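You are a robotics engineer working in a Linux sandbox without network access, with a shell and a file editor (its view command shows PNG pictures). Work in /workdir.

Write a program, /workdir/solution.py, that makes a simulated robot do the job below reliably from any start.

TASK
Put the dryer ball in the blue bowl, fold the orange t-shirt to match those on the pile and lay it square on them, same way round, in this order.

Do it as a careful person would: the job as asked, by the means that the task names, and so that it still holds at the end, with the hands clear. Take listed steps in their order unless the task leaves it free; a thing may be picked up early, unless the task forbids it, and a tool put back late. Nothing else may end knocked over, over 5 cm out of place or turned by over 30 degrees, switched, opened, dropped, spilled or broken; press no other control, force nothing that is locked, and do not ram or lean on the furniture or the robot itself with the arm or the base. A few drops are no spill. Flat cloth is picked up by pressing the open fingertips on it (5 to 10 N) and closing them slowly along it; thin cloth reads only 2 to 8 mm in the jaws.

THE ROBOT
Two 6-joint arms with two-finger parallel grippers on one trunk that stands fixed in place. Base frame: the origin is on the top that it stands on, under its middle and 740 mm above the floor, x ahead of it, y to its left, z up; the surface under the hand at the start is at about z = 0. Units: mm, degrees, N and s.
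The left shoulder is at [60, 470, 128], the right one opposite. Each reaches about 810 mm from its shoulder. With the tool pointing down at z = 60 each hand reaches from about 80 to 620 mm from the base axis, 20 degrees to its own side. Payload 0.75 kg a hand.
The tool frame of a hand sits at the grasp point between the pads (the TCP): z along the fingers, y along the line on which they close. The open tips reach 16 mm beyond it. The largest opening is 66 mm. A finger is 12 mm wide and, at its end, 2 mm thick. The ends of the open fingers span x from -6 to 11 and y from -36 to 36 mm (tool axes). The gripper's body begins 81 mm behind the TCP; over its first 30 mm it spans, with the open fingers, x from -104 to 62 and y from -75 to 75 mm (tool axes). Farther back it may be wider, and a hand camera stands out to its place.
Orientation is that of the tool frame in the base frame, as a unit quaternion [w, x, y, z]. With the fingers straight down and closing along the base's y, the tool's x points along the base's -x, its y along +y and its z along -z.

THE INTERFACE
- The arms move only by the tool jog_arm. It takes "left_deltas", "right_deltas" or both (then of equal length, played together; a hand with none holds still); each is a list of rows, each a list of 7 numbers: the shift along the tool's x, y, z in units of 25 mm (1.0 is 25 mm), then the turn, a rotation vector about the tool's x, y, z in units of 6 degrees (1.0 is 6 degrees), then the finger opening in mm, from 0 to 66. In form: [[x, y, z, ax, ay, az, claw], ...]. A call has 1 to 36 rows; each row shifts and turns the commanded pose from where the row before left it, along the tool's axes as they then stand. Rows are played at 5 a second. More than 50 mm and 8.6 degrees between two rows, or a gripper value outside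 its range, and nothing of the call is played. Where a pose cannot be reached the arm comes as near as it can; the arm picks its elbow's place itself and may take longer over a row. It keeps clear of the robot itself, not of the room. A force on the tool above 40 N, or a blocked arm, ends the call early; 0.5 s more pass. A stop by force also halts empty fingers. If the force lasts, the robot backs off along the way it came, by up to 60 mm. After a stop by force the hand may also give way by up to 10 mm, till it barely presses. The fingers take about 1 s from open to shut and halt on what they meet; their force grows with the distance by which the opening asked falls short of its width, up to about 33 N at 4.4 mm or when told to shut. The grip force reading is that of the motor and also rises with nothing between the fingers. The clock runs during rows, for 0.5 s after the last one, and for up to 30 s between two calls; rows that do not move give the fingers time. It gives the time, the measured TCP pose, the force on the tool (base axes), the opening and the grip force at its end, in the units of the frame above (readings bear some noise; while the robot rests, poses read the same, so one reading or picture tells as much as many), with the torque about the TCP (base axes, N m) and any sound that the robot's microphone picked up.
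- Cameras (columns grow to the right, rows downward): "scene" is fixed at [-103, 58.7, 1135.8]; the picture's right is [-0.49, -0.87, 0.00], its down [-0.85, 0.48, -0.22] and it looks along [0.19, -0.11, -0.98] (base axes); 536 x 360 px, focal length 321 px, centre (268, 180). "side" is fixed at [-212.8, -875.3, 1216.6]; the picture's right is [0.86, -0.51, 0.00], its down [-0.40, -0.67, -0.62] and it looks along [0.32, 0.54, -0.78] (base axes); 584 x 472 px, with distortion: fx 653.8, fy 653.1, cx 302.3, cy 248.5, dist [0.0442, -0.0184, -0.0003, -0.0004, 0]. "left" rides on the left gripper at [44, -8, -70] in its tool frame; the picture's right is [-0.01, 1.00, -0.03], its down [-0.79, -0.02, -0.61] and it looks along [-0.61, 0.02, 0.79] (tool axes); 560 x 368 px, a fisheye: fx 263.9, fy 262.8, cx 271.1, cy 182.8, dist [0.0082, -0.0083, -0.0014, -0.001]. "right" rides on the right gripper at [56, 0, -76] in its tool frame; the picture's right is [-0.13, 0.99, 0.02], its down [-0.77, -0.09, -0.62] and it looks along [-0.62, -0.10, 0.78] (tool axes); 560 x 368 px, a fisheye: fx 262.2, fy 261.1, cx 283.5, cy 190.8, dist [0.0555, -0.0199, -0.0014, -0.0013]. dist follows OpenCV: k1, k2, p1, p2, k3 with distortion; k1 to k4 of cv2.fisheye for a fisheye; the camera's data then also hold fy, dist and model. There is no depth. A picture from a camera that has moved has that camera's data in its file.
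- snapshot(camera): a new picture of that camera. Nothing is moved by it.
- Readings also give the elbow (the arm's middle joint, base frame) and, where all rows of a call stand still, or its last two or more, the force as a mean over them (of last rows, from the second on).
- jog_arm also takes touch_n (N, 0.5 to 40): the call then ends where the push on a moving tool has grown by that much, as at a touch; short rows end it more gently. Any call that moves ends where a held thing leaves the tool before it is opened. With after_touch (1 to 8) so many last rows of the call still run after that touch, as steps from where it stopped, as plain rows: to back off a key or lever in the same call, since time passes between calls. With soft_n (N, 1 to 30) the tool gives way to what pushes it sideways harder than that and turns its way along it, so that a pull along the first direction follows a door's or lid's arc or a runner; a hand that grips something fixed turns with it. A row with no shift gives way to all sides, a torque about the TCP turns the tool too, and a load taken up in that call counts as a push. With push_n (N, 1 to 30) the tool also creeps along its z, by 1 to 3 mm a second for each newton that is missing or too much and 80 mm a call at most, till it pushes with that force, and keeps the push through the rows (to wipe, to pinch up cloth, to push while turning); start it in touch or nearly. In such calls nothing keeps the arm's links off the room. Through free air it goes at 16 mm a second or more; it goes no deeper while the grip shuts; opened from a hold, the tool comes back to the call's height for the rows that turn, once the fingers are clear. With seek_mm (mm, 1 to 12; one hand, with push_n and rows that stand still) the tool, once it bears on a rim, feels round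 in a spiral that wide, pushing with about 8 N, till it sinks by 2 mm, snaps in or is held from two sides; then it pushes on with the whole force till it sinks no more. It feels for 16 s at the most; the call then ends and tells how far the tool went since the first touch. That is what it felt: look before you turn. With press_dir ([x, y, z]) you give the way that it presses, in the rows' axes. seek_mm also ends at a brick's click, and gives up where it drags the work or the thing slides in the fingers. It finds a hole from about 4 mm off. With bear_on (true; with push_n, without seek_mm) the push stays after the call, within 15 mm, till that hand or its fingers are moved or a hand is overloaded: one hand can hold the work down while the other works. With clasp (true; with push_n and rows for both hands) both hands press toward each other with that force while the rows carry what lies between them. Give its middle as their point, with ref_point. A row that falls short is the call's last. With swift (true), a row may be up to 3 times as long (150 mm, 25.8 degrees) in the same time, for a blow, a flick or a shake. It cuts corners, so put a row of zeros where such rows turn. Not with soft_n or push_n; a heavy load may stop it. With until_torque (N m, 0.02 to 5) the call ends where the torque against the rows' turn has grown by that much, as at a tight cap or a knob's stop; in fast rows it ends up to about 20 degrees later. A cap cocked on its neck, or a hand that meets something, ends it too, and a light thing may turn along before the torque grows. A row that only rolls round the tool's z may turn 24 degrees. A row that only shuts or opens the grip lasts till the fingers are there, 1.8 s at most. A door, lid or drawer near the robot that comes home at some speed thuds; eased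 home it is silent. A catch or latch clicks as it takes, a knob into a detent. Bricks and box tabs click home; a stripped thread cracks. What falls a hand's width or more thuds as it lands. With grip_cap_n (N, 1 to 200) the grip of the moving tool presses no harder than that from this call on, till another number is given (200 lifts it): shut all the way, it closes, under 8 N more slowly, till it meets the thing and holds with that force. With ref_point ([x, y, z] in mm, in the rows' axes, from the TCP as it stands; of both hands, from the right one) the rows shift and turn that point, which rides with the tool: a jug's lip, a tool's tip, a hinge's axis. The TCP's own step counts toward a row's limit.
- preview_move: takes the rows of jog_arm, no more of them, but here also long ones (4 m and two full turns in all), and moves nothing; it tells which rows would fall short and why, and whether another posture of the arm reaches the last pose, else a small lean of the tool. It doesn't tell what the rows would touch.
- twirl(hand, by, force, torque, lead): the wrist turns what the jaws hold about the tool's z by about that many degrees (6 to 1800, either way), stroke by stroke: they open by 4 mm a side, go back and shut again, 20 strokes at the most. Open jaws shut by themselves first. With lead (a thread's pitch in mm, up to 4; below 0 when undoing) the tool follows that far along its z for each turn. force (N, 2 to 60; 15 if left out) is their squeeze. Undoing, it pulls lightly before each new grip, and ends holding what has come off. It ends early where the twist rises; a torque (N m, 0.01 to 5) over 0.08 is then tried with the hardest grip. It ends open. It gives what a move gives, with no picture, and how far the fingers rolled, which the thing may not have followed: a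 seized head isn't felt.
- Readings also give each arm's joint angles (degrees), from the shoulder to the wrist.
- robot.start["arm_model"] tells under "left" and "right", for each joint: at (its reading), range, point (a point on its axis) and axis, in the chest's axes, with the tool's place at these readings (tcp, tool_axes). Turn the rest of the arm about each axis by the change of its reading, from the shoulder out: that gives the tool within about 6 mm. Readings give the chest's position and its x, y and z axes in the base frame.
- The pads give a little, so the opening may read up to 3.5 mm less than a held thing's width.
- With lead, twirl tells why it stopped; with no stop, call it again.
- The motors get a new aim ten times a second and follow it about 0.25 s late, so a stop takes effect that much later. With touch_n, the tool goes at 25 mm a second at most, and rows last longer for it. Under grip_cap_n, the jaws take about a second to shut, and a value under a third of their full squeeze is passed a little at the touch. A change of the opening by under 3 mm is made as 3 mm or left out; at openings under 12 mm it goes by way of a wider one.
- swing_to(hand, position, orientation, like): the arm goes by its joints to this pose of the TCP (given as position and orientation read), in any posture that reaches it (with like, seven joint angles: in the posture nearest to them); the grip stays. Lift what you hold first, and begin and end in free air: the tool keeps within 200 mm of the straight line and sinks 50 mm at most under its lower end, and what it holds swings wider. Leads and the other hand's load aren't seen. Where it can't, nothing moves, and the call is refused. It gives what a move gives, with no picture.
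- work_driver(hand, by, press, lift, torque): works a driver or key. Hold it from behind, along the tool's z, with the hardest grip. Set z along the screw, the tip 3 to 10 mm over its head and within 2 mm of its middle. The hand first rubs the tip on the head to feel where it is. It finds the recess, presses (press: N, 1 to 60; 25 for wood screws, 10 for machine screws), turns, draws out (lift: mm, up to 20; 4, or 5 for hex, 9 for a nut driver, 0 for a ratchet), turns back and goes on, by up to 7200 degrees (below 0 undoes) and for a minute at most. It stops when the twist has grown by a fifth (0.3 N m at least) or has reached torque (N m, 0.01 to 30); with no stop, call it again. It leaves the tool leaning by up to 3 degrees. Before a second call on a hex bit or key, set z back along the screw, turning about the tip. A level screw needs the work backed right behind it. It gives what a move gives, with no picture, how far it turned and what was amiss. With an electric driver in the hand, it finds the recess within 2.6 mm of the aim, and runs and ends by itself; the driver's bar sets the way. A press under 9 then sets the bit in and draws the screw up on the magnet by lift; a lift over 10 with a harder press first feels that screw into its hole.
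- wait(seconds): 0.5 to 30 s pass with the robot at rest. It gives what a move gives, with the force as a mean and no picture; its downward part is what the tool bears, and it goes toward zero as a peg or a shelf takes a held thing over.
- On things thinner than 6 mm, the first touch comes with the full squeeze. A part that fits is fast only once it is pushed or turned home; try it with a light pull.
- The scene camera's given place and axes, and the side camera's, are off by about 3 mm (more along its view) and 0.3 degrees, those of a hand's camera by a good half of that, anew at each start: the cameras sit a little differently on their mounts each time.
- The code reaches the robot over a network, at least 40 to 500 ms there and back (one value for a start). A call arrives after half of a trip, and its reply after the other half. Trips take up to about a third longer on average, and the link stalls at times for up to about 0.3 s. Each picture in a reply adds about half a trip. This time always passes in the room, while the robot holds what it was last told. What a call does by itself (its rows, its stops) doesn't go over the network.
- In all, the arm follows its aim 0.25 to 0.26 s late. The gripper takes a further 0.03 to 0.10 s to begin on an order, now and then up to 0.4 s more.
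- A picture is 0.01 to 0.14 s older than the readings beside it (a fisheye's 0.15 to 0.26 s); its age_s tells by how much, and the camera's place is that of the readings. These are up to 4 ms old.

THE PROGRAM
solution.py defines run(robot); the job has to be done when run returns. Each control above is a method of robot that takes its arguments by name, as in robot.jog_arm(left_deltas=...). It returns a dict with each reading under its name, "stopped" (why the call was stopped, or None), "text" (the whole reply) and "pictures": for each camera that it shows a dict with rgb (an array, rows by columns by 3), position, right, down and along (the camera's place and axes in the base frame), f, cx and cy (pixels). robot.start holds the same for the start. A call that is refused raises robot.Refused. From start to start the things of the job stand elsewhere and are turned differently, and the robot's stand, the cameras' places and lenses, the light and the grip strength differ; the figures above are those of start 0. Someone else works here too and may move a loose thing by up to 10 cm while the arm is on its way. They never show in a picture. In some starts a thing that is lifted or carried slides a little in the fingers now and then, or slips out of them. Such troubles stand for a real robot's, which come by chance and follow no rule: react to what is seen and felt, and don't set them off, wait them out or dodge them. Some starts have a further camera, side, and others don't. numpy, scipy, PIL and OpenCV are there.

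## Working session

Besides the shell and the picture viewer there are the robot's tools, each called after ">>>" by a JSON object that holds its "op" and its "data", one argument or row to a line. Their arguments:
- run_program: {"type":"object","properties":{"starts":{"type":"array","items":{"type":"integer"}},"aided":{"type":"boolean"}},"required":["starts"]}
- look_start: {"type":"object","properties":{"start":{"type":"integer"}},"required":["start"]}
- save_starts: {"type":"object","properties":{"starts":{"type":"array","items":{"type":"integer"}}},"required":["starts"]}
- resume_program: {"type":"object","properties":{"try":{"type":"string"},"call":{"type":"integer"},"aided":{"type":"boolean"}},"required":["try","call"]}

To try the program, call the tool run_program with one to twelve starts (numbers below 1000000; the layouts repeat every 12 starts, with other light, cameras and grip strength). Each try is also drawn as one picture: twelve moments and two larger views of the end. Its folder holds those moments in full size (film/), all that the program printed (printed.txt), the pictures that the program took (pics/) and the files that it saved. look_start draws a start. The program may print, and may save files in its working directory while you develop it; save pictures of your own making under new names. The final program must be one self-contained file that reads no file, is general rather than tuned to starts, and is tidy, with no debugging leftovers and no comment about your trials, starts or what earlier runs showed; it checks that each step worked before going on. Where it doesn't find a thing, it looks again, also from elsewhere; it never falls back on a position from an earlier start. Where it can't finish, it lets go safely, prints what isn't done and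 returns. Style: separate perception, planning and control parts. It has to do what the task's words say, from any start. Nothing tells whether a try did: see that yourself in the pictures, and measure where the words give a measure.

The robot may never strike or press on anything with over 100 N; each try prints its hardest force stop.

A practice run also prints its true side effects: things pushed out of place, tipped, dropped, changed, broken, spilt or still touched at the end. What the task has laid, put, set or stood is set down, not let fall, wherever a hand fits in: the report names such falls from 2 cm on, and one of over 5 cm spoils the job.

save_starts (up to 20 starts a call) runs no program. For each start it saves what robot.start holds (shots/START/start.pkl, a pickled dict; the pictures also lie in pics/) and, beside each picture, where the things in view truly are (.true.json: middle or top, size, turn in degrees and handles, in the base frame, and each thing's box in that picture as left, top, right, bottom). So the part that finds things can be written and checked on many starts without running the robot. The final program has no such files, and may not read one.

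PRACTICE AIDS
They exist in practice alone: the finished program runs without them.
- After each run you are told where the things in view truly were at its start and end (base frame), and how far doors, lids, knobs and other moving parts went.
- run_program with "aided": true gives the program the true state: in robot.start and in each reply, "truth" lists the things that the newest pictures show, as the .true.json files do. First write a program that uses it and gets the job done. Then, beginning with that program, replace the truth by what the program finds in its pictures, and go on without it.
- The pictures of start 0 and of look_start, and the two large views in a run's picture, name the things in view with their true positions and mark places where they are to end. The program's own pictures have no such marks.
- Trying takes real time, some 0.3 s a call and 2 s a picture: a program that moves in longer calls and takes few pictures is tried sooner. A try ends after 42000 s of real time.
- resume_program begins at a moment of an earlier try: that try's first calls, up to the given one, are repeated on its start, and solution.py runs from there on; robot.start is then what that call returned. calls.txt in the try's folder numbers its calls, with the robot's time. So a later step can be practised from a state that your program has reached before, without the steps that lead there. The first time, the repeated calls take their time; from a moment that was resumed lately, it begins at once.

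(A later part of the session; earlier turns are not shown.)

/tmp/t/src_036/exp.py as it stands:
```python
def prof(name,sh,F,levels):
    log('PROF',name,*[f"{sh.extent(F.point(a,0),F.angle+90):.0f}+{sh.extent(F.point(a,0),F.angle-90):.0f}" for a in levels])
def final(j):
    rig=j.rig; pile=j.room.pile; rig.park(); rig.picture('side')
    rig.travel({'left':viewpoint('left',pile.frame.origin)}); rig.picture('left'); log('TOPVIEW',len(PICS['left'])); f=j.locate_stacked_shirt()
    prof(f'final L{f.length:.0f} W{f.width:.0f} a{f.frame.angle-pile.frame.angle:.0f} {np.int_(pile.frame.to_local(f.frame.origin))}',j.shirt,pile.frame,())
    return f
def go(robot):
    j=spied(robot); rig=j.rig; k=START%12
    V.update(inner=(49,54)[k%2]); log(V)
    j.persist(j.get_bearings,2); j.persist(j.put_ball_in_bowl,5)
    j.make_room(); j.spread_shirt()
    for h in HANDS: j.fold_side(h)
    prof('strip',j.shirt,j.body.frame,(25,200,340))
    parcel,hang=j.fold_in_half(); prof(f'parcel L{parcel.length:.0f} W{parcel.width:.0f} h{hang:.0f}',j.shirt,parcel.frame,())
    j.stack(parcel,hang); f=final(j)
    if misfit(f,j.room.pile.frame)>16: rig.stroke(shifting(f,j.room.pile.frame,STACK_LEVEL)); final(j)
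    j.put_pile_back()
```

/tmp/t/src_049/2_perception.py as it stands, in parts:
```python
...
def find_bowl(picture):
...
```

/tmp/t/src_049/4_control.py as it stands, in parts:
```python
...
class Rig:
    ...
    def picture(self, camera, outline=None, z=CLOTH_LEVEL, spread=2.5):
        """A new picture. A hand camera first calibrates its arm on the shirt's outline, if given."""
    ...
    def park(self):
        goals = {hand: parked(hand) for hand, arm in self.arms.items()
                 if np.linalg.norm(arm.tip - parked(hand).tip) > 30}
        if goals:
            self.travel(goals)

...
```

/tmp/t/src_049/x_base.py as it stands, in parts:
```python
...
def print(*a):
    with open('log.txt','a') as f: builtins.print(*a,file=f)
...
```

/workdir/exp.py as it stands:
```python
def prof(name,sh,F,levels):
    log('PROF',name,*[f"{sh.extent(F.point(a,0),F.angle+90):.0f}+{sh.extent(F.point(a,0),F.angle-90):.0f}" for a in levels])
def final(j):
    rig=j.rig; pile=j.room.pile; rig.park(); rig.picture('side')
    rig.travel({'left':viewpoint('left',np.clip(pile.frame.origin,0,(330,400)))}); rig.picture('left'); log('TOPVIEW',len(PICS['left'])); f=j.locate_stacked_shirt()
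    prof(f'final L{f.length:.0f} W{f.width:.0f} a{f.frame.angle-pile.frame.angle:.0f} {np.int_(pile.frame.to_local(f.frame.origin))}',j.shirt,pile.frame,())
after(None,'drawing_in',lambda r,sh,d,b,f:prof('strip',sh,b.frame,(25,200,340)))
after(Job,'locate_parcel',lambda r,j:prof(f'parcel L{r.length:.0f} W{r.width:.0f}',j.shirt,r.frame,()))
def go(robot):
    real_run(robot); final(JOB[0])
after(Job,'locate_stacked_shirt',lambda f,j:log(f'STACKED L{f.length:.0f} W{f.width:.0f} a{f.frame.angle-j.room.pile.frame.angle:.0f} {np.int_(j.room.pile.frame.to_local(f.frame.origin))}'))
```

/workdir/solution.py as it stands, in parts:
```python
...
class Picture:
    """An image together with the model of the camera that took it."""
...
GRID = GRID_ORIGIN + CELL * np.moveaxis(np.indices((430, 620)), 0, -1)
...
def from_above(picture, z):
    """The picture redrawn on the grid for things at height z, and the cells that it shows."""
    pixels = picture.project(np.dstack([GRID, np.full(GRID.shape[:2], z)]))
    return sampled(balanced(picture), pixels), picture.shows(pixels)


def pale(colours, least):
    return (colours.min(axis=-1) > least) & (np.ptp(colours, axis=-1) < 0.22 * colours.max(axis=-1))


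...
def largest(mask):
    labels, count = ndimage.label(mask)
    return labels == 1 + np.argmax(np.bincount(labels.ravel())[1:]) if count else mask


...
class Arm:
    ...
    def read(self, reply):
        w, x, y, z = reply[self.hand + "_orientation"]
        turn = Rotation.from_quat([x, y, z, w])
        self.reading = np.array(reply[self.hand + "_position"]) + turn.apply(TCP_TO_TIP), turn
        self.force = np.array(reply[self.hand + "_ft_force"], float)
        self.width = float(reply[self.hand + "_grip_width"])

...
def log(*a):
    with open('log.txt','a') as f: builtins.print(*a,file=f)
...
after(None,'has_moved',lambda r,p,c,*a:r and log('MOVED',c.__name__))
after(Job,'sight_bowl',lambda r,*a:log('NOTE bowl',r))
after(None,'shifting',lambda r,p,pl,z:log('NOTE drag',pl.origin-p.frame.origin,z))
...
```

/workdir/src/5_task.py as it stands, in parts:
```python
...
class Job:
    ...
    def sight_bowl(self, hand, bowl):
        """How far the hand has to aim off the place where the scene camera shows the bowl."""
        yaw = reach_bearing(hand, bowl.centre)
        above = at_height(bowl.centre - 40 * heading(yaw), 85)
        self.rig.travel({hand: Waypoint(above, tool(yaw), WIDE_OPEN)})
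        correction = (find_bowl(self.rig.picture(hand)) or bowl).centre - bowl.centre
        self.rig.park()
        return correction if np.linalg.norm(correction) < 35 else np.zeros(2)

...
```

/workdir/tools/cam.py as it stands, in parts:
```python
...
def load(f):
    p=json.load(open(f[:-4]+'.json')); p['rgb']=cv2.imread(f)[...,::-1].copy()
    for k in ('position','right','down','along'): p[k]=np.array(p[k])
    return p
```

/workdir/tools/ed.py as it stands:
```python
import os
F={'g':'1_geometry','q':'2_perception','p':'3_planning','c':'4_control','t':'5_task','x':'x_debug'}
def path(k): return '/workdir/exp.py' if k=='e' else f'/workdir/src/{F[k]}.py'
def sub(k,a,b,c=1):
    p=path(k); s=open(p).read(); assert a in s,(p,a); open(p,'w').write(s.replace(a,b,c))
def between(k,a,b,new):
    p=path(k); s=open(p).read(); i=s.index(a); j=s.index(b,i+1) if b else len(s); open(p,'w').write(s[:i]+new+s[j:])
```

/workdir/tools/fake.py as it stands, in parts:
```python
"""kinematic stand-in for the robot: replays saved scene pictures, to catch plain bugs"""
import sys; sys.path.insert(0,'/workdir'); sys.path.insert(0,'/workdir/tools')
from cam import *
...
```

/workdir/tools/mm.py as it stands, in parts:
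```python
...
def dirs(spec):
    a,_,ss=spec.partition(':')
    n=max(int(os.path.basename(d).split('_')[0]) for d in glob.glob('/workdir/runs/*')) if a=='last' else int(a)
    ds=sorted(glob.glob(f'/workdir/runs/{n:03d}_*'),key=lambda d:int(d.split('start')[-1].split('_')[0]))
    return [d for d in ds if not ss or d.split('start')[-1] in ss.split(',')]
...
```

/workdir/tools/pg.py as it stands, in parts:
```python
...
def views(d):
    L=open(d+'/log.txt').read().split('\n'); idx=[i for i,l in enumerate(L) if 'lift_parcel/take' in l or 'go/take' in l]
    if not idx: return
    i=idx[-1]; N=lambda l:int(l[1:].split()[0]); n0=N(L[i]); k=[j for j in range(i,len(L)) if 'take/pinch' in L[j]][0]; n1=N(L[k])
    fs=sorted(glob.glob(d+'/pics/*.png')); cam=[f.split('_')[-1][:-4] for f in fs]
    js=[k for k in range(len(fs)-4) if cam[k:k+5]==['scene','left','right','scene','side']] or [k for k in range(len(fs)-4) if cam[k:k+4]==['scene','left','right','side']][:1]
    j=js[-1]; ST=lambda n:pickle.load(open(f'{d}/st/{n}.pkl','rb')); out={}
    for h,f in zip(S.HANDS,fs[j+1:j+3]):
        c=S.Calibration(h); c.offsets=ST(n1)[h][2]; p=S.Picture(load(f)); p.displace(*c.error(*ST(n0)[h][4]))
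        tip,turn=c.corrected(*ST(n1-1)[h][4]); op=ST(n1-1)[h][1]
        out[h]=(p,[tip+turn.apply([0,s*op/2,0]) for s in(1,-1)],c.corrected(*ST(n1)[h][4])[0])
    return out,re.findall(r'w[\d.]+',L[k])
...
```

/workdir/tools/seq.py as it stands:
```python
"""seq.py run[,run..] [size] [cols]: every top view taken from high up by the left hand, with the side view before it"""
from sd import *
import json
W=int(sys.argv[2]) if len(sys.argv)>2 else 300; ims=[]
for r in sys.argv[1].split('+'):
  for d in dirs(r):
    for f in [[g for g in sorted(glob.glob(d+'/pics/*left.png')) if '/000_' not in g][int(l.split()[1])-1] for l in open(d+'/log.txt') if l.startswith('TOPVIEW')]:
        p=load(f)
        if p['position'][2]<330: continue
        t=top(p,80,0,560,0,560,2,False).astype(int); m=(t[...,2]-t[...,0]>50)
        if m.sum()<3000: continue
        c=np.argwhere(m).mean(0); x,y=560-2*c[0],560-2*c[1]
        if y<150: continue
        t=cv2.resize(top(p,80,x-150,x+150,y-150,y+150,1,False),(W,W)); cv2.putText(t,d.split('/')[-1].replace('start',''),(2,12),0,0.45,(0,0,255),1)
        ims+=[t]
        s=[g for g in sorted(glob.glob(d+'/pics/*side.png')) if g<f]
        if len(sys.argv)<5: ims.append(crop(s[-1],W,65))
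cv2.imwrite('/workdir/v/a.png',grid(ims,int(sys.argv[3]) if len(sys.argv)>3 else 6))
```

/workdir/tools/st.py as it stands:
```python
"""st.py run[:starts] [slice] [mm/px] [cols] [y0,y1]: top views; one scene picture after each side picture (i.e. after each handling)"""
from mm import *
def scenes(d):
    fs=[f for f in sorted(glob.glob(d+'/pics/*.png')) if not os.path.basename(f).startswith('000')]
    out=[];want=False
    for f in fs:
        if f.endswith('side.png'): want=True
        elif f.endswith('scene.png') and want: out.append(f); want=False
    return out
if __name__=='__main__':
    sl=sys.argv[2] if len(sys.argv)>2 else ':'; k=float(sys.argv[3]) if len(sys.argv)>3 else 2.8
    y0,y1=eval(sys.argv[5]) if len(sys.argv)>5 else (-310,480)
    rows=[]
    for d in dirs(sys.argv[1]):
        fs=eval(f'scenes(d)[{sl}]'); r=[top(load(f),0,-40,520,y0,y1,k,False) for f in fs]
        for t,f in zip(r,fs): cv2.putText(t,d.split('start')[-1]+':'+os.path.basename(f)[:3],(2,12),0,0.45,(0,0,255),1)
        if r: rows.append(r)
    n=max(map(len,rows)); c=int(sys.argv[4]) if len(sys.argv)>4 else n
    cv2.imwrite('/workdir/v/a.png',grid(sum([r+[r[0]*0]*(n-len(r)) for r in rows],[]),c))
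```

```bash
cd /workdir/tools; cat > /tmp/t/bb.py <<'EOF'
import sys,re; sys.path.insert(0,'/workdir/tools'); sys.path.insert(0,'/workdir')
from st import *
import solution as S
S.log=lambda *a:0
num=lambda s:[float(x) for x in re.findall(r'-?\d+\.?\d*',s.replace('float64',''))]
R=[]
for r in ('039','042','043','047','049'):
  for d in dirs(r):
    L=open(d+'/log.txt').read().split('\n')
    c=[num(l) for l in L if l.startswith('NOTE bowl')]; B=[num(l) for l in L if l.startswith('found the blue bowl Round')]
    if len(c)!=1 or len(B)<3: continue
    pr=[l for l in L if 'move_ball_to/press' in l][-1]; v=num(pr.split('press')[1])
    fs=scenes(d)
    if not fs: continue
    P=S.Picture(load(fs[-1])); col,seen=S.from_above(P,31); m=S.pale(col,0.55)&(np.linalg.norm(S.GRID-B[-1][:2],axis=-1)<50)
    m=S.largest(S.ndimage.binary_opening(m,iterations=2)); (cy,cx),rad=cv2.minEnclosingCircle(np.float32(S.GRID[m][:,::-1]))
    off=np.array([cx,cy])-B[1][:2]; mv=np.subtract(B[-1][:2],B[1][:2])
    R.append((*c[0],*off,*mv,*v[3:5]))
    if np.abs(mv).max()>1.5: print(d[-3:],np.int_(c[0]),np.int_(off),np.int_(mv),v[3:9])
R=np.array(R); print(len(R)); print(R.mean(0),R.std(0))
for k in (0,1): print(np.polyfit(R[:,k],R[:,2+k],1)*[100,1],np.corrcoef(R[:,k],R[:,2+k])[0,1])
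EOF
python /tmp/t/bb.py
```

```text
280 [-3  0] [-2  0] [ 0 -2] [0.0, 3.0, 8.0, -1.0, 0.0, 9.0]
284 [-13   2] [-10   6] [-2  2] [1.0, 3.0, 5.0, 0.0, 1.0, 7.0]
286 [ 1 -5] [-2 -1] [-3 -3] [3.0, 2.0, 5.0, -1.0, -1.0, 12.0]
287 [-9  6] [-6  8] [-1  3] [4.0, 1.0, 5.0, 0.0, -1.0, 7.0]
296 [-16   0] [-13   3] [-5  1] [0.0, 0.0, 1.0, 0.0, 0.0, 10.0]
299 [-5  3] [-4  6] [0 3] [0.0, 0.0, 3.0, -1.0, -1.0, 14.0]
306 [ 4 -2] [-2  8] [0 4] [1.0, 0.0, 6.0, 0.0, -1.0, 15.0]
308 [-10   2] [-11   1] [-3  2] [1.0, 0.0, 4.0, -1.0, -2.0, 13.0]
311 [-9  4] [0 9] [0 2] [1.0, 2.0, 3.0, -2.0, 0.0, 11.0]
316 [-7 -1] [0 3] [1 0] [-1.0, -1.0, 6.0, -1.0, 0.0, 12.0]
320 [-16  -2] [-5  7] [-2  3] [1.0, -1.0, 4.0, -4.0, -4.0, 12.0]
323 [-1 11] [-6 11] [0 2] [0.0, 2.0, 3.0, -2.0, -2.0, 12.0]
332 [-15   0] [-17   2] [-5  2] [1.0, 0.0, 5.0, 1.0, -2.0, 8.0]
335 [-7  7] [-8  5] [-1  2] [1.0, 1.0, 4.0, 0.0, 0.0, 7.0]
57
[-1.6 -1.2 -1.7  1.3 -0.4  0.6  1.   0.6] [7.  5.6 5.8 4.1 1.4 1.4 1.2 1.3]
[59.8 -0.7] 0.7161385010320055
[24.8  1.6] 0.33552632790892667
```

```bash
cd /workdir/tools; rm -f ../v/a.png; python st.py 049:328,332,326,335 1:7 1.9 6 "(-260,300)"; grep -h "PROF strip" ../runs/049*/log.txt | awk 'NR%2==0' | tr '\n' ';'
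```

```text
PROF strip 77+84 85+86 87+88;PROF strip 81+83 85+85 88+92;PROF strip 66+85 96+87 100+89;PROF strip 75+85 87+92 90+95;PROF strip 65+76 87+88 90+89;PROF strip 71+82 81+83 88+85;PROF strip 70+75 89+78 101+81;PROF strip 81+84 86+85 92+89;PROF strip 71+82 91+82 90+91;PROF strip 80+85 91+88 87+92;PROF strip 77+78 82+83 80+87;PROF strip 72+73 86+85 88+85;
```

View /workdir/v/a.png

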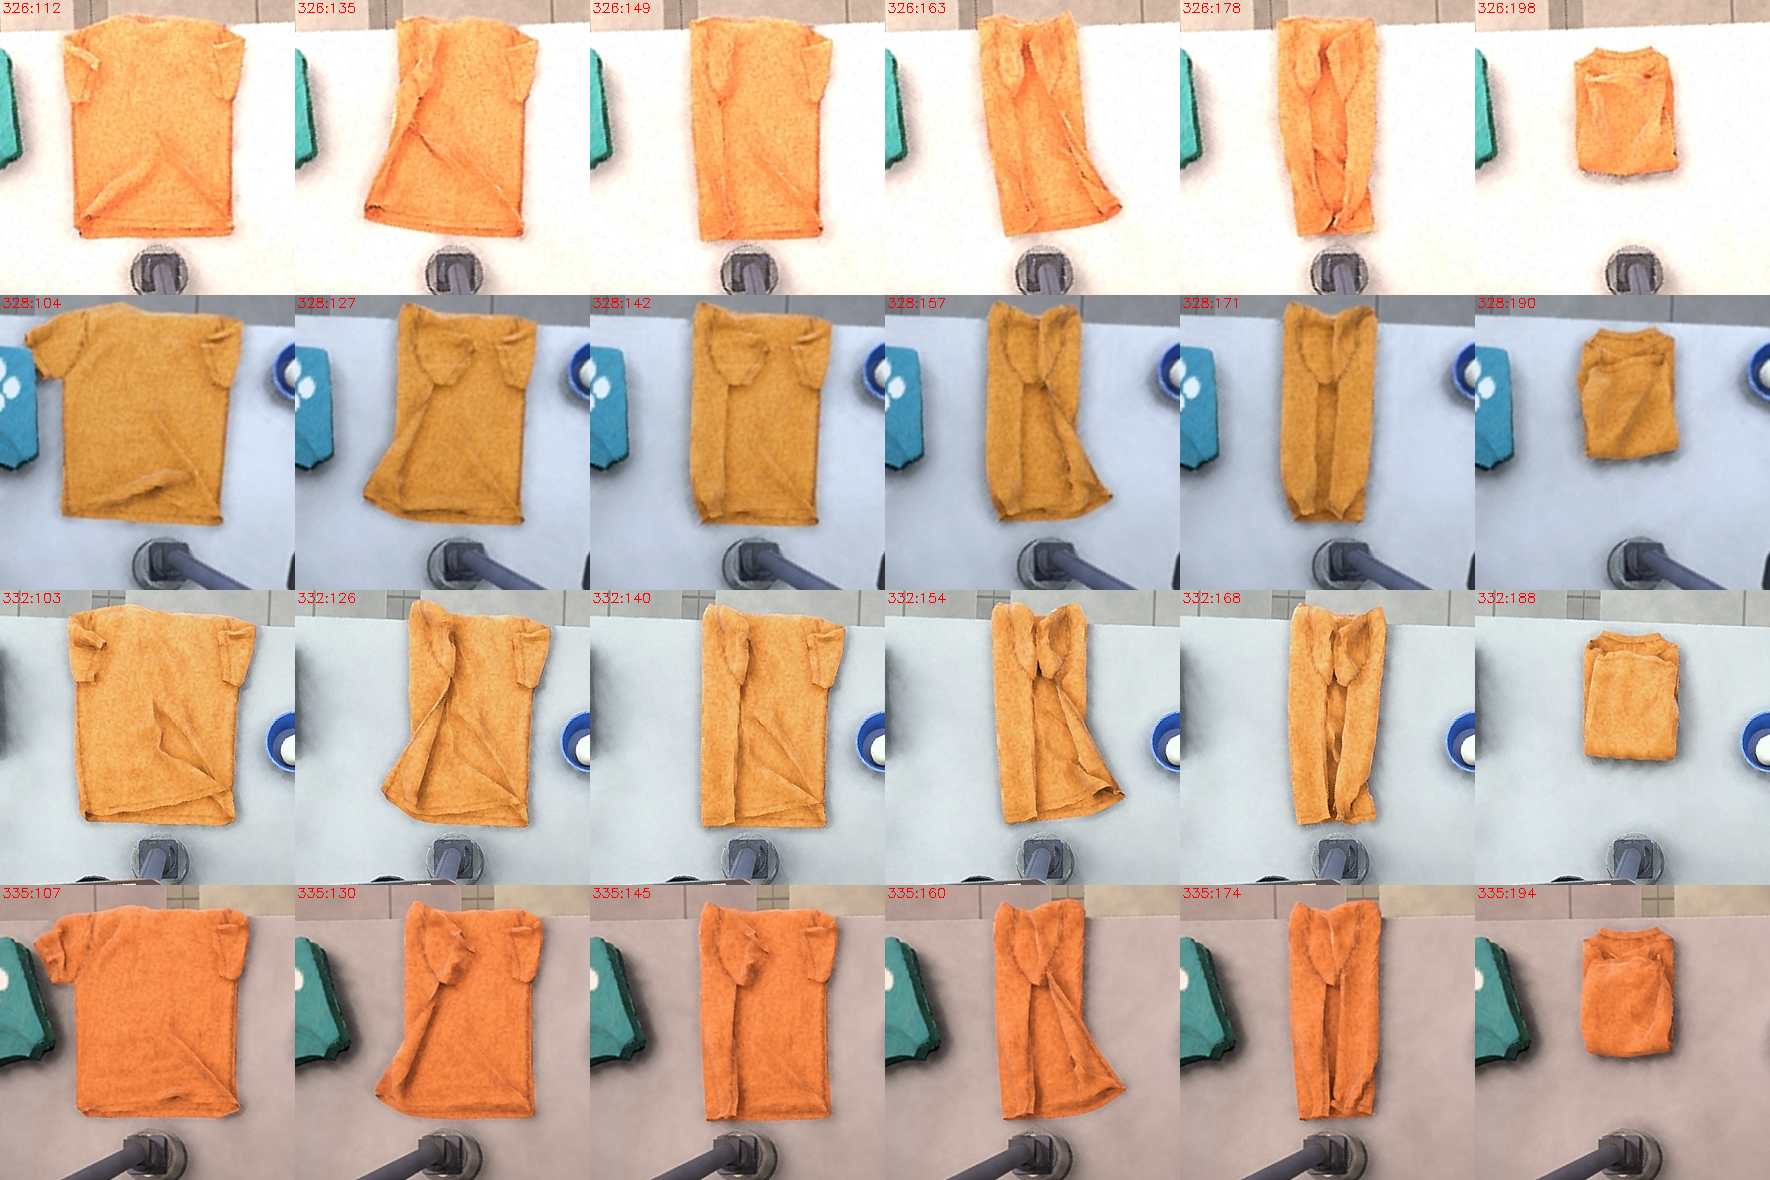

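```bash
cd /workdir; cat > /tmp/t/e4.py <<'EOF'
import sys; sys.path.insert(0,'/workdir/tools')
from ed import *
sub('t','''        """How far the hand has to aim off the place where the scene camera shows the bowl."""''','''        """How far to aim off the bowl in the scene picture: half way to where the hand sees it."""''')
sub('t','''        correction = (find_bowl(self.rig.picture(hand)) or bowl).centre - bowl.centre
        self.rig.park()
        return correction if np.linalg.norm(correction) < 35 else np.zeros(2)''','''        offset = (find_bowl(self.rig.picture(hand)) or bowl).centre - bowl.centre
        self.rig.park()
        return offset / 2 if np.linalg.norm(offset) < 35 else np.zeros(2)''')
EOF
python /tmp/t/e4.py; ./mk; cat > tools/sum <<'EOF'
#!/bin/sh
cd /workdir; for d in runs/$1_*; do echo ${d##*start} $(cat $d/printed.txt) $(grep "PROF parcel" $d/log.txt | tail -1 | cut -c12-) "->" $(grep "STACKED" $d/log.txt | head -1 | cut -c8-) $(grep -q "NOTE drag.* 74" $d/log.txt && grep "PROF final" $d/log.txt | cut -c5-) $(grep -h '^MISS\|^MOVED\|^SETBACK\|^FAIL' $d/log.txt | sed 's/a move was cut short//; s/stopped in row//' | cut -c1-75 | tr '\n' ';'); done
EOF
chmod +x tools/sum
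```

```text
unused ['START']
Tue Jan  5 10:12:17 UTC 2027
```

>>> {"op": "run_program", "data": {
  "starts": [336,337,338,339,340,341,342,343,344,345,346,347]
}}

```text
start 336: the program ran to its end; ended at 390 s after 233 calls; force stops 0; side effects: none; picture: runs/050_start336/film.png
truly, at the start (base frame, mm): dryer ball middle [100.0, 258.0, 27.0], turned 71.0 degrees; blue bowl top [272.0, -494.0, 3.0], turned 97.0 degrees; orange t-shirt middle [270.0, -110.0, 20.0], its own corners (two of the hem, then the upper outer ends) [[311.0, -108.0, 2.0], [319.0, -85.0, 1.0], [238.0, -19.0, 1.0], [392.0, -172.0, 1.0]], the middle of its top edge [281.0, -158.0, 1.0], 28% lying open; enamel bowl middle [272.0, -494.0, 19.0], turned 97.0 degrees; folded t-shirt middle [336.0, 383.0, 51.0], turned 91.0 degrees; folded t-shirt middle [328.0, 375.0, 30.0], turned 92.0 degrees; folded t-shirt middle [334.0, 384.0, 10.0], turned 89.0 degrees
truly, at the end (base frame, mm): dryer ball middle [264.0, -496.0, 31.0], turned -20.0 degrees; blue bowl top [272.0, -494.0, 3.0], turned 97.0 degrees; orange t-shirt middle [338.0, 371.0, 77.0], its own corners (two of the hem, then the upper outer ends) [[271.0, 350.0, 74.0], [266.0, 370.0, 71.0], [330.0, 316.0, 84.0], [287.0, 406.0, 75.0]], the middle of its top edge [225.0, 359.0, 63.0], 25% lying open; folded t-shirt middle [333.0, 375.0, 51.0], turned 94.0 degrees; enamel bowl middle [272.0, -494.0, 19.0], turned 97.0 degrees; folded t-shirt middle [326.0, 364.0, 30.0], turned 95.0 degrees; folded t-shirt middle [331.0, 370.0, 10.0], turned 93.0 degrees; side brush middle [265.0, 832.0, 41.0], turned 88.0 degrees; side brush middle [105.0, 838.0, 41.0], turned 88.0 degrees

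start 337: the program ran to its end; ended at 406 s after 247 calls; force stops 0; side effects: none; picture: runs/050_start337/film.png
truly, at the start (base frame, mm): dryer ball middle [56.0, 200.0, 26.0], turned -123.0 degrees; blue bowl top [237.0, -402.0, 3.0], turned 83.0 degrees; orange t-shirt middle [157.0, -86.0, 20.0], its own corners (two of the hem, then the upper outer ends) [[199.0, -91.0, 2.0], [209.0, -69.0, 0.0], [139.0, 8.0, 0.0], [269.0, -166.0, 1.0]], the middle of its top edge [161.0, -135.0, 0.0], 28% lying open; folded t-shirt middle [291.0, 293.0, 51.0], turned 96.0 degrees; folded t-shirt middle [285.0, 283.0, 30.0], turned 97.0 degrees; folded t-shirt middle [289.0, 289.0, 9.0], turned 95.0 degrees; enamel bowl middle [237.0, -402.0, 20.0], turned 83.0 degrees; side brush middle [284.0, 767.0, 39.0], turned 84.0 degrees; side brush middle [125.0, 784.0, 39.0], turned 84.0 degrees
truly, at the end (base frame, mm): dryer ball middle [236.0, -401.0, 30.0], turned -130.0 degrees; blue bowl top [237.0, -402.0, 3.0], turned 83.0 degrees; orange t-shirt middle [301.0, 290.0, 74.0], its own corners (two of the hem, then the upper outer ends) [[225.0, 262.0, 74.0], [230.0, 290.0, 73.0], [289.0, 243.0, 75.0], [248.0, 346.0, 71.0]], the middle of its top edge [195.0, 266.0, 63.0], 26% lying open; enamel bowl middle [237.0, -402.0, 20.0], turned 83.0 degrees; folded t-shirt middle [295.0, 293.0, 51.0], turned 99.0 degrees; folded t-shirt middle [289.0, 285.0, 30.0], turned 101.0 degrees; folded t-shirt middle [293.0, 288.0, 9.0], turned 98.0 degrees; side brush middle [284.0, 767.0, 39.0], turned 84.0 degrees; side brush middle [125.0, 784.0, 39.0], turned 84.0 degrees

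start 338: the program ran to its end; ended at 466 s after 231 calls; force stops 0; side effects: none; picture: runs/050_start338/film.png
truly, at the start (base frame, mm): dryer ball middle [105.0, 292.0, 21.0], turned 118.0 degrees; blue bowl top [294.0, -416.0, -2.0], turned 52.0 degrees; orange t-shirt middle [205.0, -49.0, 15.0], its own corners (two of the hem, then the upper outer ends) [[239.0, -72.0, -4.0], [259.0, -58.0, -4.0], [233.0, 43.0, -5.0], [267.0, -171.0, -4.0]], the middle of its top edge [185.0, -94.0, -5.0], 29% lying open; enamel bowl middle [294.0, -416.0, 13.0], turned 52.0 degrees; folded t-shirt middle [301.0, 358.0, 46.0], turned 93.0 degrees; folded t-shirt middle [294.0, 351.0, 25.0], turned 95.0 degrees; folded t-shirt middle [300.0, 360.0, 4.0], turned 92.0 degrees
truly, at the end (base frame, mm): dryer ball middle [288.0, -414.0, 25.0], turned 42.0 degrees; blue bowl top [294.0, -416.0, -2.0], turned 52.0 degrees; orange t-shirt middle [310.0, 355.0, 70.0], its own corners (two of the hem, then the upper outer ends) [[237.0, 318.0, 64.0], [229.0, 354.0, 70.0], [296.0, 303.0, 72.0], [268.0, 408.0, 66.0]], the middle of its top edge [197.0, 347.0, 58.0], 27% lying open; enamel bowl middle [294.0, -416.0, 13.0], turned 52.0 degrees; folded t-shirt middle [299.0, 354.0, 46.0], turned 100.0 degrees; folded t-shirt middle [293.0, 343.0, 25.0], turned 101.0 degrees; folded t-shirt middle [298.0, 349.0, 4.0], turned 99.0 degrees; side brush middle [196.0, 818.0, 36.0], turned 92.0 degrees

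start 339: the program ran to its end; ended at 462 s after 245 calls; force stops 0; side effects: none; picture: runs/050_start339/film.png
truly, at the start (base frame, mm): dryer ball middle [18.0, 328.0, 21.0], turned -59.0 degrees; blue bowl top [158.0, -292.0, 0.0], turned 103.0 degrees; orange t-shirt middle [242.0, -38.0, 17.0], its own corners (two of the hem, then the upper outer ends) [[281.0, -51.0, -1.0], [296.0, -32.0, -2.0], [244.0, 59.0, -3.0], [334.0, -139.0, -2.0]], the middle of its top edge [235.0, -86.0, -3.0], 29% lying open; folded t-shirt middle [233.0, 254.0, 48.0], turned 107.0 degrees; folded t-shirt middle [229.0, 243.0, 27.0], turned 108.0 degrees; folded t-shirt middle [232.0, 250.0, 6.0], turned 105.0 degrees; enamel bowl middle [158.0, -292.0, 17.0], turned 103.0 degrees
truly, at the end (base frame, mm): dryer ball middle [158.0, -292.0, 25.0], turned -5.0 degrees; blue bowl top [158.0, -292.0, 0.0], turned 103.0 degrees; orange t-shirt middle [245.0, 259.0, 71.0], its own corners (two of the hem, then the upper outer ends) [[169.0, 242.0, 67.0], [176.0, 268.0, 68.0], [225.0, 216.0, 72.0], [188.0, 289.0, 70.0]], the middle of its top edge [153.0, 247.0, 60.0], 27% lying open; folded t-shirt middle [234.0, 254.0, 48.0], turned 98.0 degrees; folded t-shirt middle [227.0, 246.0, 27.0], turned 99.0 degrees; folded t-shirt middle [232.0, 251.0, 6.0], turned 97.0 degrees; enamel bowl middle [158.0, -292.0, 17.0], turned 103.0 degrees; side brush middle [139.0, 863.0, 34.0], turned 95.0 degrees

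start 340: the program ran to its end; ended at 455 s after 241 calls; force stops 0; side effects: none; picture: runs/050_start340/film.png
truly, at the start (base frame, mm): dryer ball middle [73.0, 311.0, 24.0], turned 72.0 degrees; blue bowl top [357.0, -252.0, 4.0], turned 75.0 degrees; orange t-shirt middle [249.0, 45.0, 21.0], its own corners (two of the hem, then the upper outer ends) [[280.0, 17.0, 2.0], [301.0, 28.0, 1.0], [290.0, 132.0, 1.0], [293.0, -85.0, 2.0]], the middle of its top edge [224.0, 3.0, 1.0], 28% lying open; folded t-shirt middle [284.0, 332.0, 52.0], turned 89.0 degrees; folded t-shirt middle [276.0, 326.0, 31.0], turned 90.0 degrees; folded t-shirt middle [283.0, 334.0, 10.0], turned 88.0 degrees; enamel bowl middle [357.0, -252.0, 20.0], turned 75.0 degrees
truly, at the end (base frame, mm): dryer ball middle [355.0, -248.0, 28.0], turned 36.0 degrees; blue bowl top [357.0, -252.0, 4.0], turned 75.0 degrees; orange t-shirt middle [297.0, 325.0, 76.0], its own corners (two of the hem, then the upper outer ends) [[217.0, 302.0, 77.0], [234.0, 329.0, 71.0], [281.0, 305.0, 89.0], [234.0, 291.0, 88.0]], the middle of its top edge [187.0, 316.0, 65.0], 25% lying open; folded t-shirt middle [288.0, 331.0, 52.0], turned 90.0 degrees; folded t-shirt middle [280.0, 323.0, 31.0], turned 91.0 degrees; folded t-shirt middle [285.0, 329.0, 10.0], turned 89.0 degrees; enamel bowl middle [357.0, -252.0, 20.0], turned 75.0 degrees

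start 341: the program ran to its end; ended at 364 s after 237 calls; force stops 0; side effects: none; picture: runs/050_start341/film.png
truly, at the start (base frame, mm): dryer ball middle [72.0, 268.0, 24.0], turned 17.0 degrees; blue bowl top [266.0, -323.0, 2.0], turned 69.0 degrees; orange t-shirt middle [296.0, -90.0, 18.0], its own corners (two of the hem, then the upper outer ends) [[328.0, -117.0, 0.0], [349.0, -104.0, -1.0], [333.0, -1.0, -1.0], [346.0, -218.0, -1.0]], the middle of its top edge [272.0, -133.0, -1.0], 29% lying open; enamel bowl middle [266.0, -323.0, 17.0], turned 69.0 degrees; folded t-shirt middle [307.0, 313.0, 50.0], turned 84.0 degrees; folded t-shirt middle [301.0, 312.0, 28.0], turned 85.0 degrees; folded t-shirt middle [308.0, 320.0, 8.0], turned 82.0 degrees
truly, at the end (base frame, mm): dryer ball middle [259.0, -326.0, 27.0], turned -27.0 degrees; blue bowl top [266.0, -323.0, 2.0], turned 69.0 degrees; orange t-shirt middle [320.0, 309.0, 74.0], its own corners (two of the hem, then the upper outer ends) [[253.0, 298.0, 70.0], [267.0, 319.0, 70.0], [304.0, 289.0, 89.0], [279.0, 368.0, 71.0]], the middle of its top edge [203.0, 304.0, 62.0], 26% lying open; folded t-shirt middle [308.0, 308.0, 50.0], turned 87.0 degrees; folded t-shirt middle [302.0, 304.0, 28.0], turned 88.0 degrees; enamel bowl middle [266.0, -323.0, 17.0], turned 69.0 degrees; folded t-shirt middle [308.0, 309.0, 8.0], turned 86.0 degrees; side brush middle [228.0, 834.0, 35.0], turned 89.0 degrees

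start 342: the program ran to its end; ended at 434 s after 253 calls; force stops 0; side effects: none; picture: runs/050_start342/film.png
truly, at the start (base frame, mm): dryer ball middle [23.0, 187.0, 17.0], turned -88.0 degrees; blue bowl top [364.0, -310.0, -6.0], turned 94.0 degrees; orange t-shirt middle [180.0, -134.0, 11.0], its own corners (two of the hem, then the upper outer ends) [[211.0, -162.0, -7.0], [232.0, -150.0, -8.0], [219.0, -46.0, -9.0], [226.0, -264.0, -8.0]], the middle of its top edge [155.0, -177.0, -8.0], 28% lying open; enamel bowl middle [364.0, -310.0, 11.0], turned 94.0 degrees; folded t-shirt middle [313.0, 358.0, 42.0], turned 102.0 degrees; folded t-shirt middle [307.0, 350.0, 21.0], turned 103.0 degrees; folded t-shirt middle [311.0, 355.0, 0.0], turned 100.0 degrees
truly, at the end (base frame, mm): dryer ball middle [356.0, -297.0, 21.0], turned -114.0 degrees; blue bowl top [363.0, -303.0, -6.0], turned 101.0 degrees; orange t-shirt middle [325.0, 352.0, 66.0], its own corners (two of the hem, then the upper outer ends) [[252.0, 285.0, 56.0], [251.0, 351.0, 70.0], [278.0, 372.0, 75.0], [270.0, 346.0, 72.0]], the middle of its top edge [234.0, 328.0, 55.0], 27% lying open; folded t-shirt middle [318.0, 344.0, 42.0], turned 103.0 degrees; folded t-shirt middle [314.0, 336.0, 21.0], turned 104.0 degrees; folded t-shirt middle [318.0, 338.0, 0.0], turned 101.0 degrees; enamel bowl middle [363.0, -303.0, 11.0], turned 101.0 degrees; side brush middle [273.0, 803.0, 33.0], turned 87.0 degrees; side brush middle [114.0, 812.0, 33.0], turned 87.0 degrees

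start 343: the program ran to its end; ended at 406 s after 253 calls; force stops 0; side effects: none; picture: runs/050_start343/film.png
truly, at the start (base frame, mm): dryer ball middle [33.0, 269.0, 16.0], turned -140.0 degrees; blue bowl top [150.0, -222.0, -6.0], turned 103.0 degrees; orange t-shirt middle [242.0, 55.0, 11.0], its own corners (two of the hem, then the upper outer ends) [[281.0, 40.0, -7.0], [297.0, 59.0, -8.0], [248.0, 151.0, -9.0], [330.0, -50.0, -8.0]], the middle of its top edge [233.0, 7.0, -8.0], 29% lying open; folded t-shirt middle [318.0, 385.0, 42.0], turned 100.0 degrees; folded t-shirt middle [312.0, 374.0, 21.0], turned 101.0 degrees; folded t-shirt middle [316.0, 382.0, 0.0], turned 98.0 degrees; enamel bowl middle [150.0, -222.0, 9.0], turned 103.0 degrees
truly, at the end (base frame, mm): dryer ball middle [147.0, -224.0, 20.0], turned -137.0 degrees; blue bowl top [150.0, -222.0, -6.0], turned 103.0 degrees; orange t-shirt middle [320.0, 387.0, 65.0], its own corners (two of the hem, then the upper outer ends) [[259.0, 334.0, 61.0], [251.0, 395.0, 61.0], [271.0, 402.0, 75.0], [282.0, 434.0, 63.0]], the middle of its top edge [204.0, 358.0, 54.0], 29% lying open; folded t-shirt middle [315.0, 382.0, 42.0], turned 101.0 degrees; folded t-shirt middle [311.0, 372.0, 21.0], turned 104.0 degrees; enamel bowl middle [150.0, -222.0, 9.0], turned 103.0 degrees

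start 344: the program ran to its end; ended at 438 s after 234 calls; force stops 0; side effects: none; picture: runs/050_start344/film.png
truly, at the start (base frame, mm): dryer ball middle [11.0, 204.0, 25.0], turned -77.0 degrees; blue bowl top [224.0, -253.0, 3.0], turned 101.0 degrees; orange t-shirt middle [243.0, 22.0, 20.0], its own corners (two of the hem, then the upper outer ends) [[284.0, 13.0, 1.0], [297.0, 34.0, 0.0], [236.0, 118.0, 0.0], [346.0, -69.0, 1.0]], the middle of its top edge [242.0, -27.0, 0.0], 29% lying open; enamel bowl middle [224.0, -253.0, 19.0], turned 101.0 degrees; folded t-shirt middle [305.0, 393.0, 51.0], turned 89.0 degrees; folded t-shirt middle [297.0, 386.0, 30.0], turned 90.0 degrees; folded t-shirt middle [305.0, 394.0, 9.0], turned 88.0 degrees
truly, at the end (base frame, mm): dryer ball middle [219.0, -246.0, 29.0], turned -81.0 degrees; blue bowl top [222.0, -252.0, 3.0], turned 103.0 degrees; orange t-shirt middle [318.0, 382.0, 75.0], its own corners (two of the hem, then the upper outer ends) [[247.0, 326.0, 65.0], [259.0, 432.0, 68.0], [280.0, 437.0, 81.0], [264.0, 372.0, 75.0]], the middle of its top edge [188.0, 388.0, 61.0], 31% lying open; folded t-shirt middle [307.0, 390.0, 51.0], turned 92.0 degrees; folded t-shirt middle [300.0, 382.0, 30.0], turned 92.0 degrees; folded t-shirt middle [306.0, 387.0, 9.0], turned 89.0 degrees; enamel bowl middle [222.0, -252.0, 19.0], turned 103.0 degrees; side brush middle [245.0, 907.0, 40.0], turned 88.0 degrees
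Not done: squaring the t-shirt up on the pile (the folded t-shirt's edges do not match the pile's).

start 345: the program ran to its end; ended at 314 s after 201 calls; force stops 0; side effects: none; picture: runs/050_start345/film.png
truly, at the start (base frame, mm): dryer ball middle [-4.0, 279.0, 23.0], turned 82.0 degrees; blue bowl top [240.0, -349.0, 2.0], turned 61.0 degrees; orange t-shirt middle [230.0, 13.0, 19.0], its own corners (two of the hem, then the upper outer ends) [[270.0, 0.0, 1.0], [285.0, 20.0, -1.0], [231.0, 109.0, -1.0], [325.0, -86.0, 0.0]], the middle of its top edge [225.0, -36.0, -1.0], 29% lying open; enamel bowl middle [240.0, -349.0, 18.0], turned 61.0 degrees; folded t-shirt middle [204.0, 274.0, 50.0], turned 92.0 degrees; folded t-shirt middle [196.0, 268.0, 29.0], turned 93.0 degrees; folded t-shirt middle [204.0, 277.0, 8.0], turned 90.0 degrees
truly, at the end (base frame, mm): dryer ball middle [239.0, -351.0, 27.0], turned 9.0 degrees; blue bowl top [240.0, -349.0, 2.0], turned 61.0 degrees; orange t-shirt middle [213.0, 279.0, 74.0], its own corners (two of the hem, then the upper outer ends) [[131.0, 273.0, 71.0], [135.0, 295.0, 67.0], [210.0, 220.0, 77.0], [162.0, 257.0, 78.0]], the middle of its top edge [99.0, 270.0, 62.0], 25% lying open; enamel bowl middle [240.0, -349.0, 18.0], turned 61.0 degrees; folded t-shirt middle [204.0, 274.0, 50.0], turned 92.0 degrees; folded t-shirt middle [196.0, 268.0, 29.0], turned 93.0 degrees; folded t-shirt middle [204.0, 277.0, 8.0], turned 90.0 degrees; side brush middle [192.0, 840.0, 39.0], turned 91.0 degrees

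start 346: the program ran to its end; ended at 300 s after 206 calls; force stops 0; side effects: none; picture: runs/050_start346/film.png
truly, at the start (base frame, mm): dryer ball middle [-5.0, 331.0, 19.0], turned 40.0 degrees; blue bowl top [257.0, -308.0, -2.0], turned 53.0 degrees; orange t-shirt middle [179.0, -21.0, 15.0], its own corners (two of the hem, then the upper outer ends) [[221.0, -27.0, -3.0], [232.0, -6.0, -4.0], [165.0, 74.0, -5.0], [289.0, -104.0, -4.0]], the middle of its top edge [182.0, -70.0, -4.0], 29% lying open; folded t-shirt middle [281.0, 317.0, 46.0], turned 80.0 degrees; enamel bowl middle [257.0, -308.0, 15.0], turned 53.0 degrees; folded t-shirt middle [275.0, 320.0, 25.0], turned 81.0 degrees; folded t-shirt middle [282.0, 324.0, 4.0], turned 79.0 degrees
truly, at the end (base frame, mm): dryer ball middle [250.0, -302.0, 23.0], turned 81.0 degrees; blue bowl top [256.0, -307.0, -2.0], turned 52.0 degrees; orange t-shirt middle [290.0, 319.0, 71.0], its own corners (two of the hem, then the upper outer ends) [[227.0, 305.0, 61.0], [246.0, 377.0, 67.0], [246.0, 304.0, 77.0], [236.0, 350.0, 72.0]], the middle of its top edge [186.0, 326.0, 58.0], 27% lying open; folded t-shirt middle [281.0, 317.0, 46.0], turned 80.0 degrees; folded t-shirt middle [275.0, 320.0, 25.0], turned 81.0 degrees; folded t-shirt middle [282.0, 324.0, 4.0], turned 79.0 degrees; enamel bowl middle [256.0, -307.0, 15.0], turned 52.0 degrees; side brush middle [211.0, 829.0, 36.0], turned 90.0 degrees

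start 347: the program ran to its end; ended at 439 s after 241 calls; force stops 0; side effects: none; picture: runs/050_start347/film.png
truly, at the start (base frame, mm): dryer ball middle [52.0, 163.0, 23.0], turned 119.0 degrees; blue bowl top [221.0, -325.0, 0.0], turned 64.0 degrees; orange t-shirt middle [160.0, -83.0, 17.0], its own corners (two of the hem, then the upper outer ends) [[192.0, -110.0, -1.0], [213.0, -98.0, -3.0], [197.0, 6.0, -3.0], [210.0, -211.0, -2.0]], the middle of its top edge [136.0, -127.0, -3.0], 29% lying open; enamel bowl middle [221.0, -325.0, 17.0], turned 64.0 degrees; folded t-shirt middle [272.0, 296.0, 48.0], turned 105.0 degrees; folded t-shirt middle [267.0, 287.0, 27.0], turned 106.0 degrees; folded t-shirt middle [271.0, 292.0, 6.0], turned 104.0 degrees
truly, at the end (base frame, mm): dryer ball middle [219.0, -319.0, 27.0], turned 126.0 degrees; blue bowl top [221.0, -325.0, 0.0], turned 64.0 degrees; orange t-shirt middle [285.0, 294.0, 71.0], its own corners (two of the hem, then the upper outer ends) [[227.0, 259.0, 62.0], [209.0, 314.0, 71.0], [269.0, 284.0, 82.0], [233.0, 273.0, 80.0]], the middle of its top edge [170.0, 272.0, 60.0], 28% lying open; folded t-shirt middle [277.0, 294.0, 48.0], turned 100.0 degrees; folded t-shirt middle [271.0, 284.0, 27.0], turned 101.0 degrees; enamel bowl middle [221.0, -325.0, 17.0], turned 64.0 degrees; side brush middle [192.0, 838.0, 34.0], turned 91.0 degrees
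```

```bash
cd /workdir; tools/sum 050; rm -f v/a.png; cd tools; python seq.py 050 300 6 1
```

```text
336 L234 W178 -> L227 W189 a2 [-8 1]
337 L235 W179 -> L225 W188 a-3 [ 0 14] final L230 W186 a-0 [-4 0] MISS;
338 L236 W186 -> L234 W195 a-2 [-1 0]
339 L235 W188 -> L226 W193 a-0 [0 4]
340 L235 W177 -> L226 W187 a6 [-3 9] final L231 W187 a3 [-1 -2]
341 L241 W176 -> L232 W182 a4 [-2 10] final L245 W180 a2 [0 0]
342 L234 W190 -> L223 W201 a1 [5 0]
343 L241 W184 -> L242 W196 a4 [-10 -1] final L241 W195 a1 [-6 0]
344 Not done: squaring the t-shirt up on the pile (the folded t-shirt's edges do not match the pile's). L243 W196 -> L237 W222 a-4 [ -7 -13] final L239 W222 a-2 [-6 -8] SETBACK the folded t-shirt's edges do not match the pile's ['run', 'attempt;
345 L234 W174 -> L229 W176 a1 [-3 8]
346 L242 W185 -> L231 W193 a3 [-2 3]
347 L241 W185 -> L230 W200 a0 [-5 0]
```

View /workdir/v/a.png

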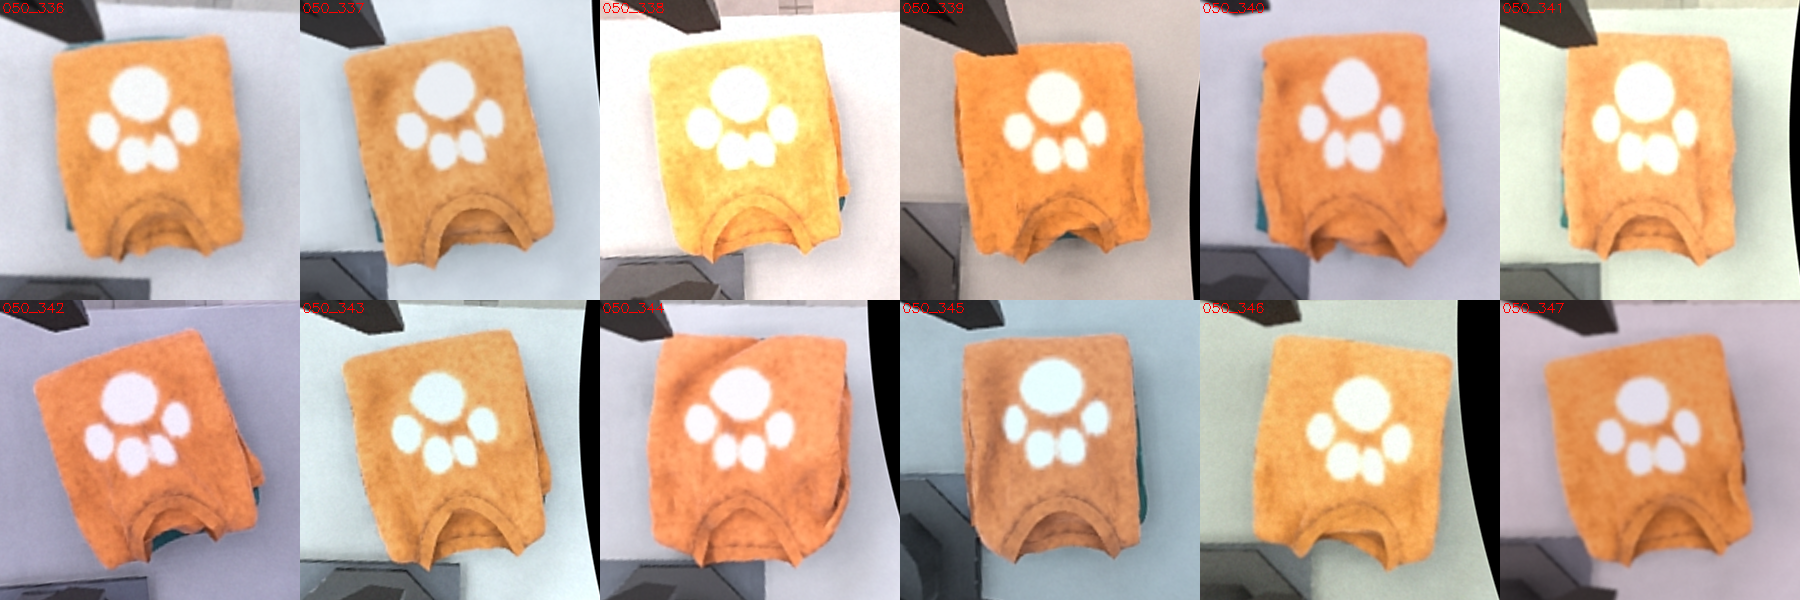

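```bash
cd /workdir/tools; rm -f ../v/a.png; python st.py 050:344,342,343,338 1:7 1.9 6 "(-260,300)"; grep -h "PROF strip" ../runs/050*/log.txt | uniq | awk 'NR%2==0' | cut -c11- | tr '\n' ';'
```

```text
 69+84 78+89 83+95; 73+84 86+86 90+91; 76+85 90+89 94+93; 76+79 87+82 91+84; 64+82 83+81 87+85; 91+76 94+81 89+90; 83+68 102+83 97+82; 74+75 93+86 97+87; 74+85 94+73 101+82;
```

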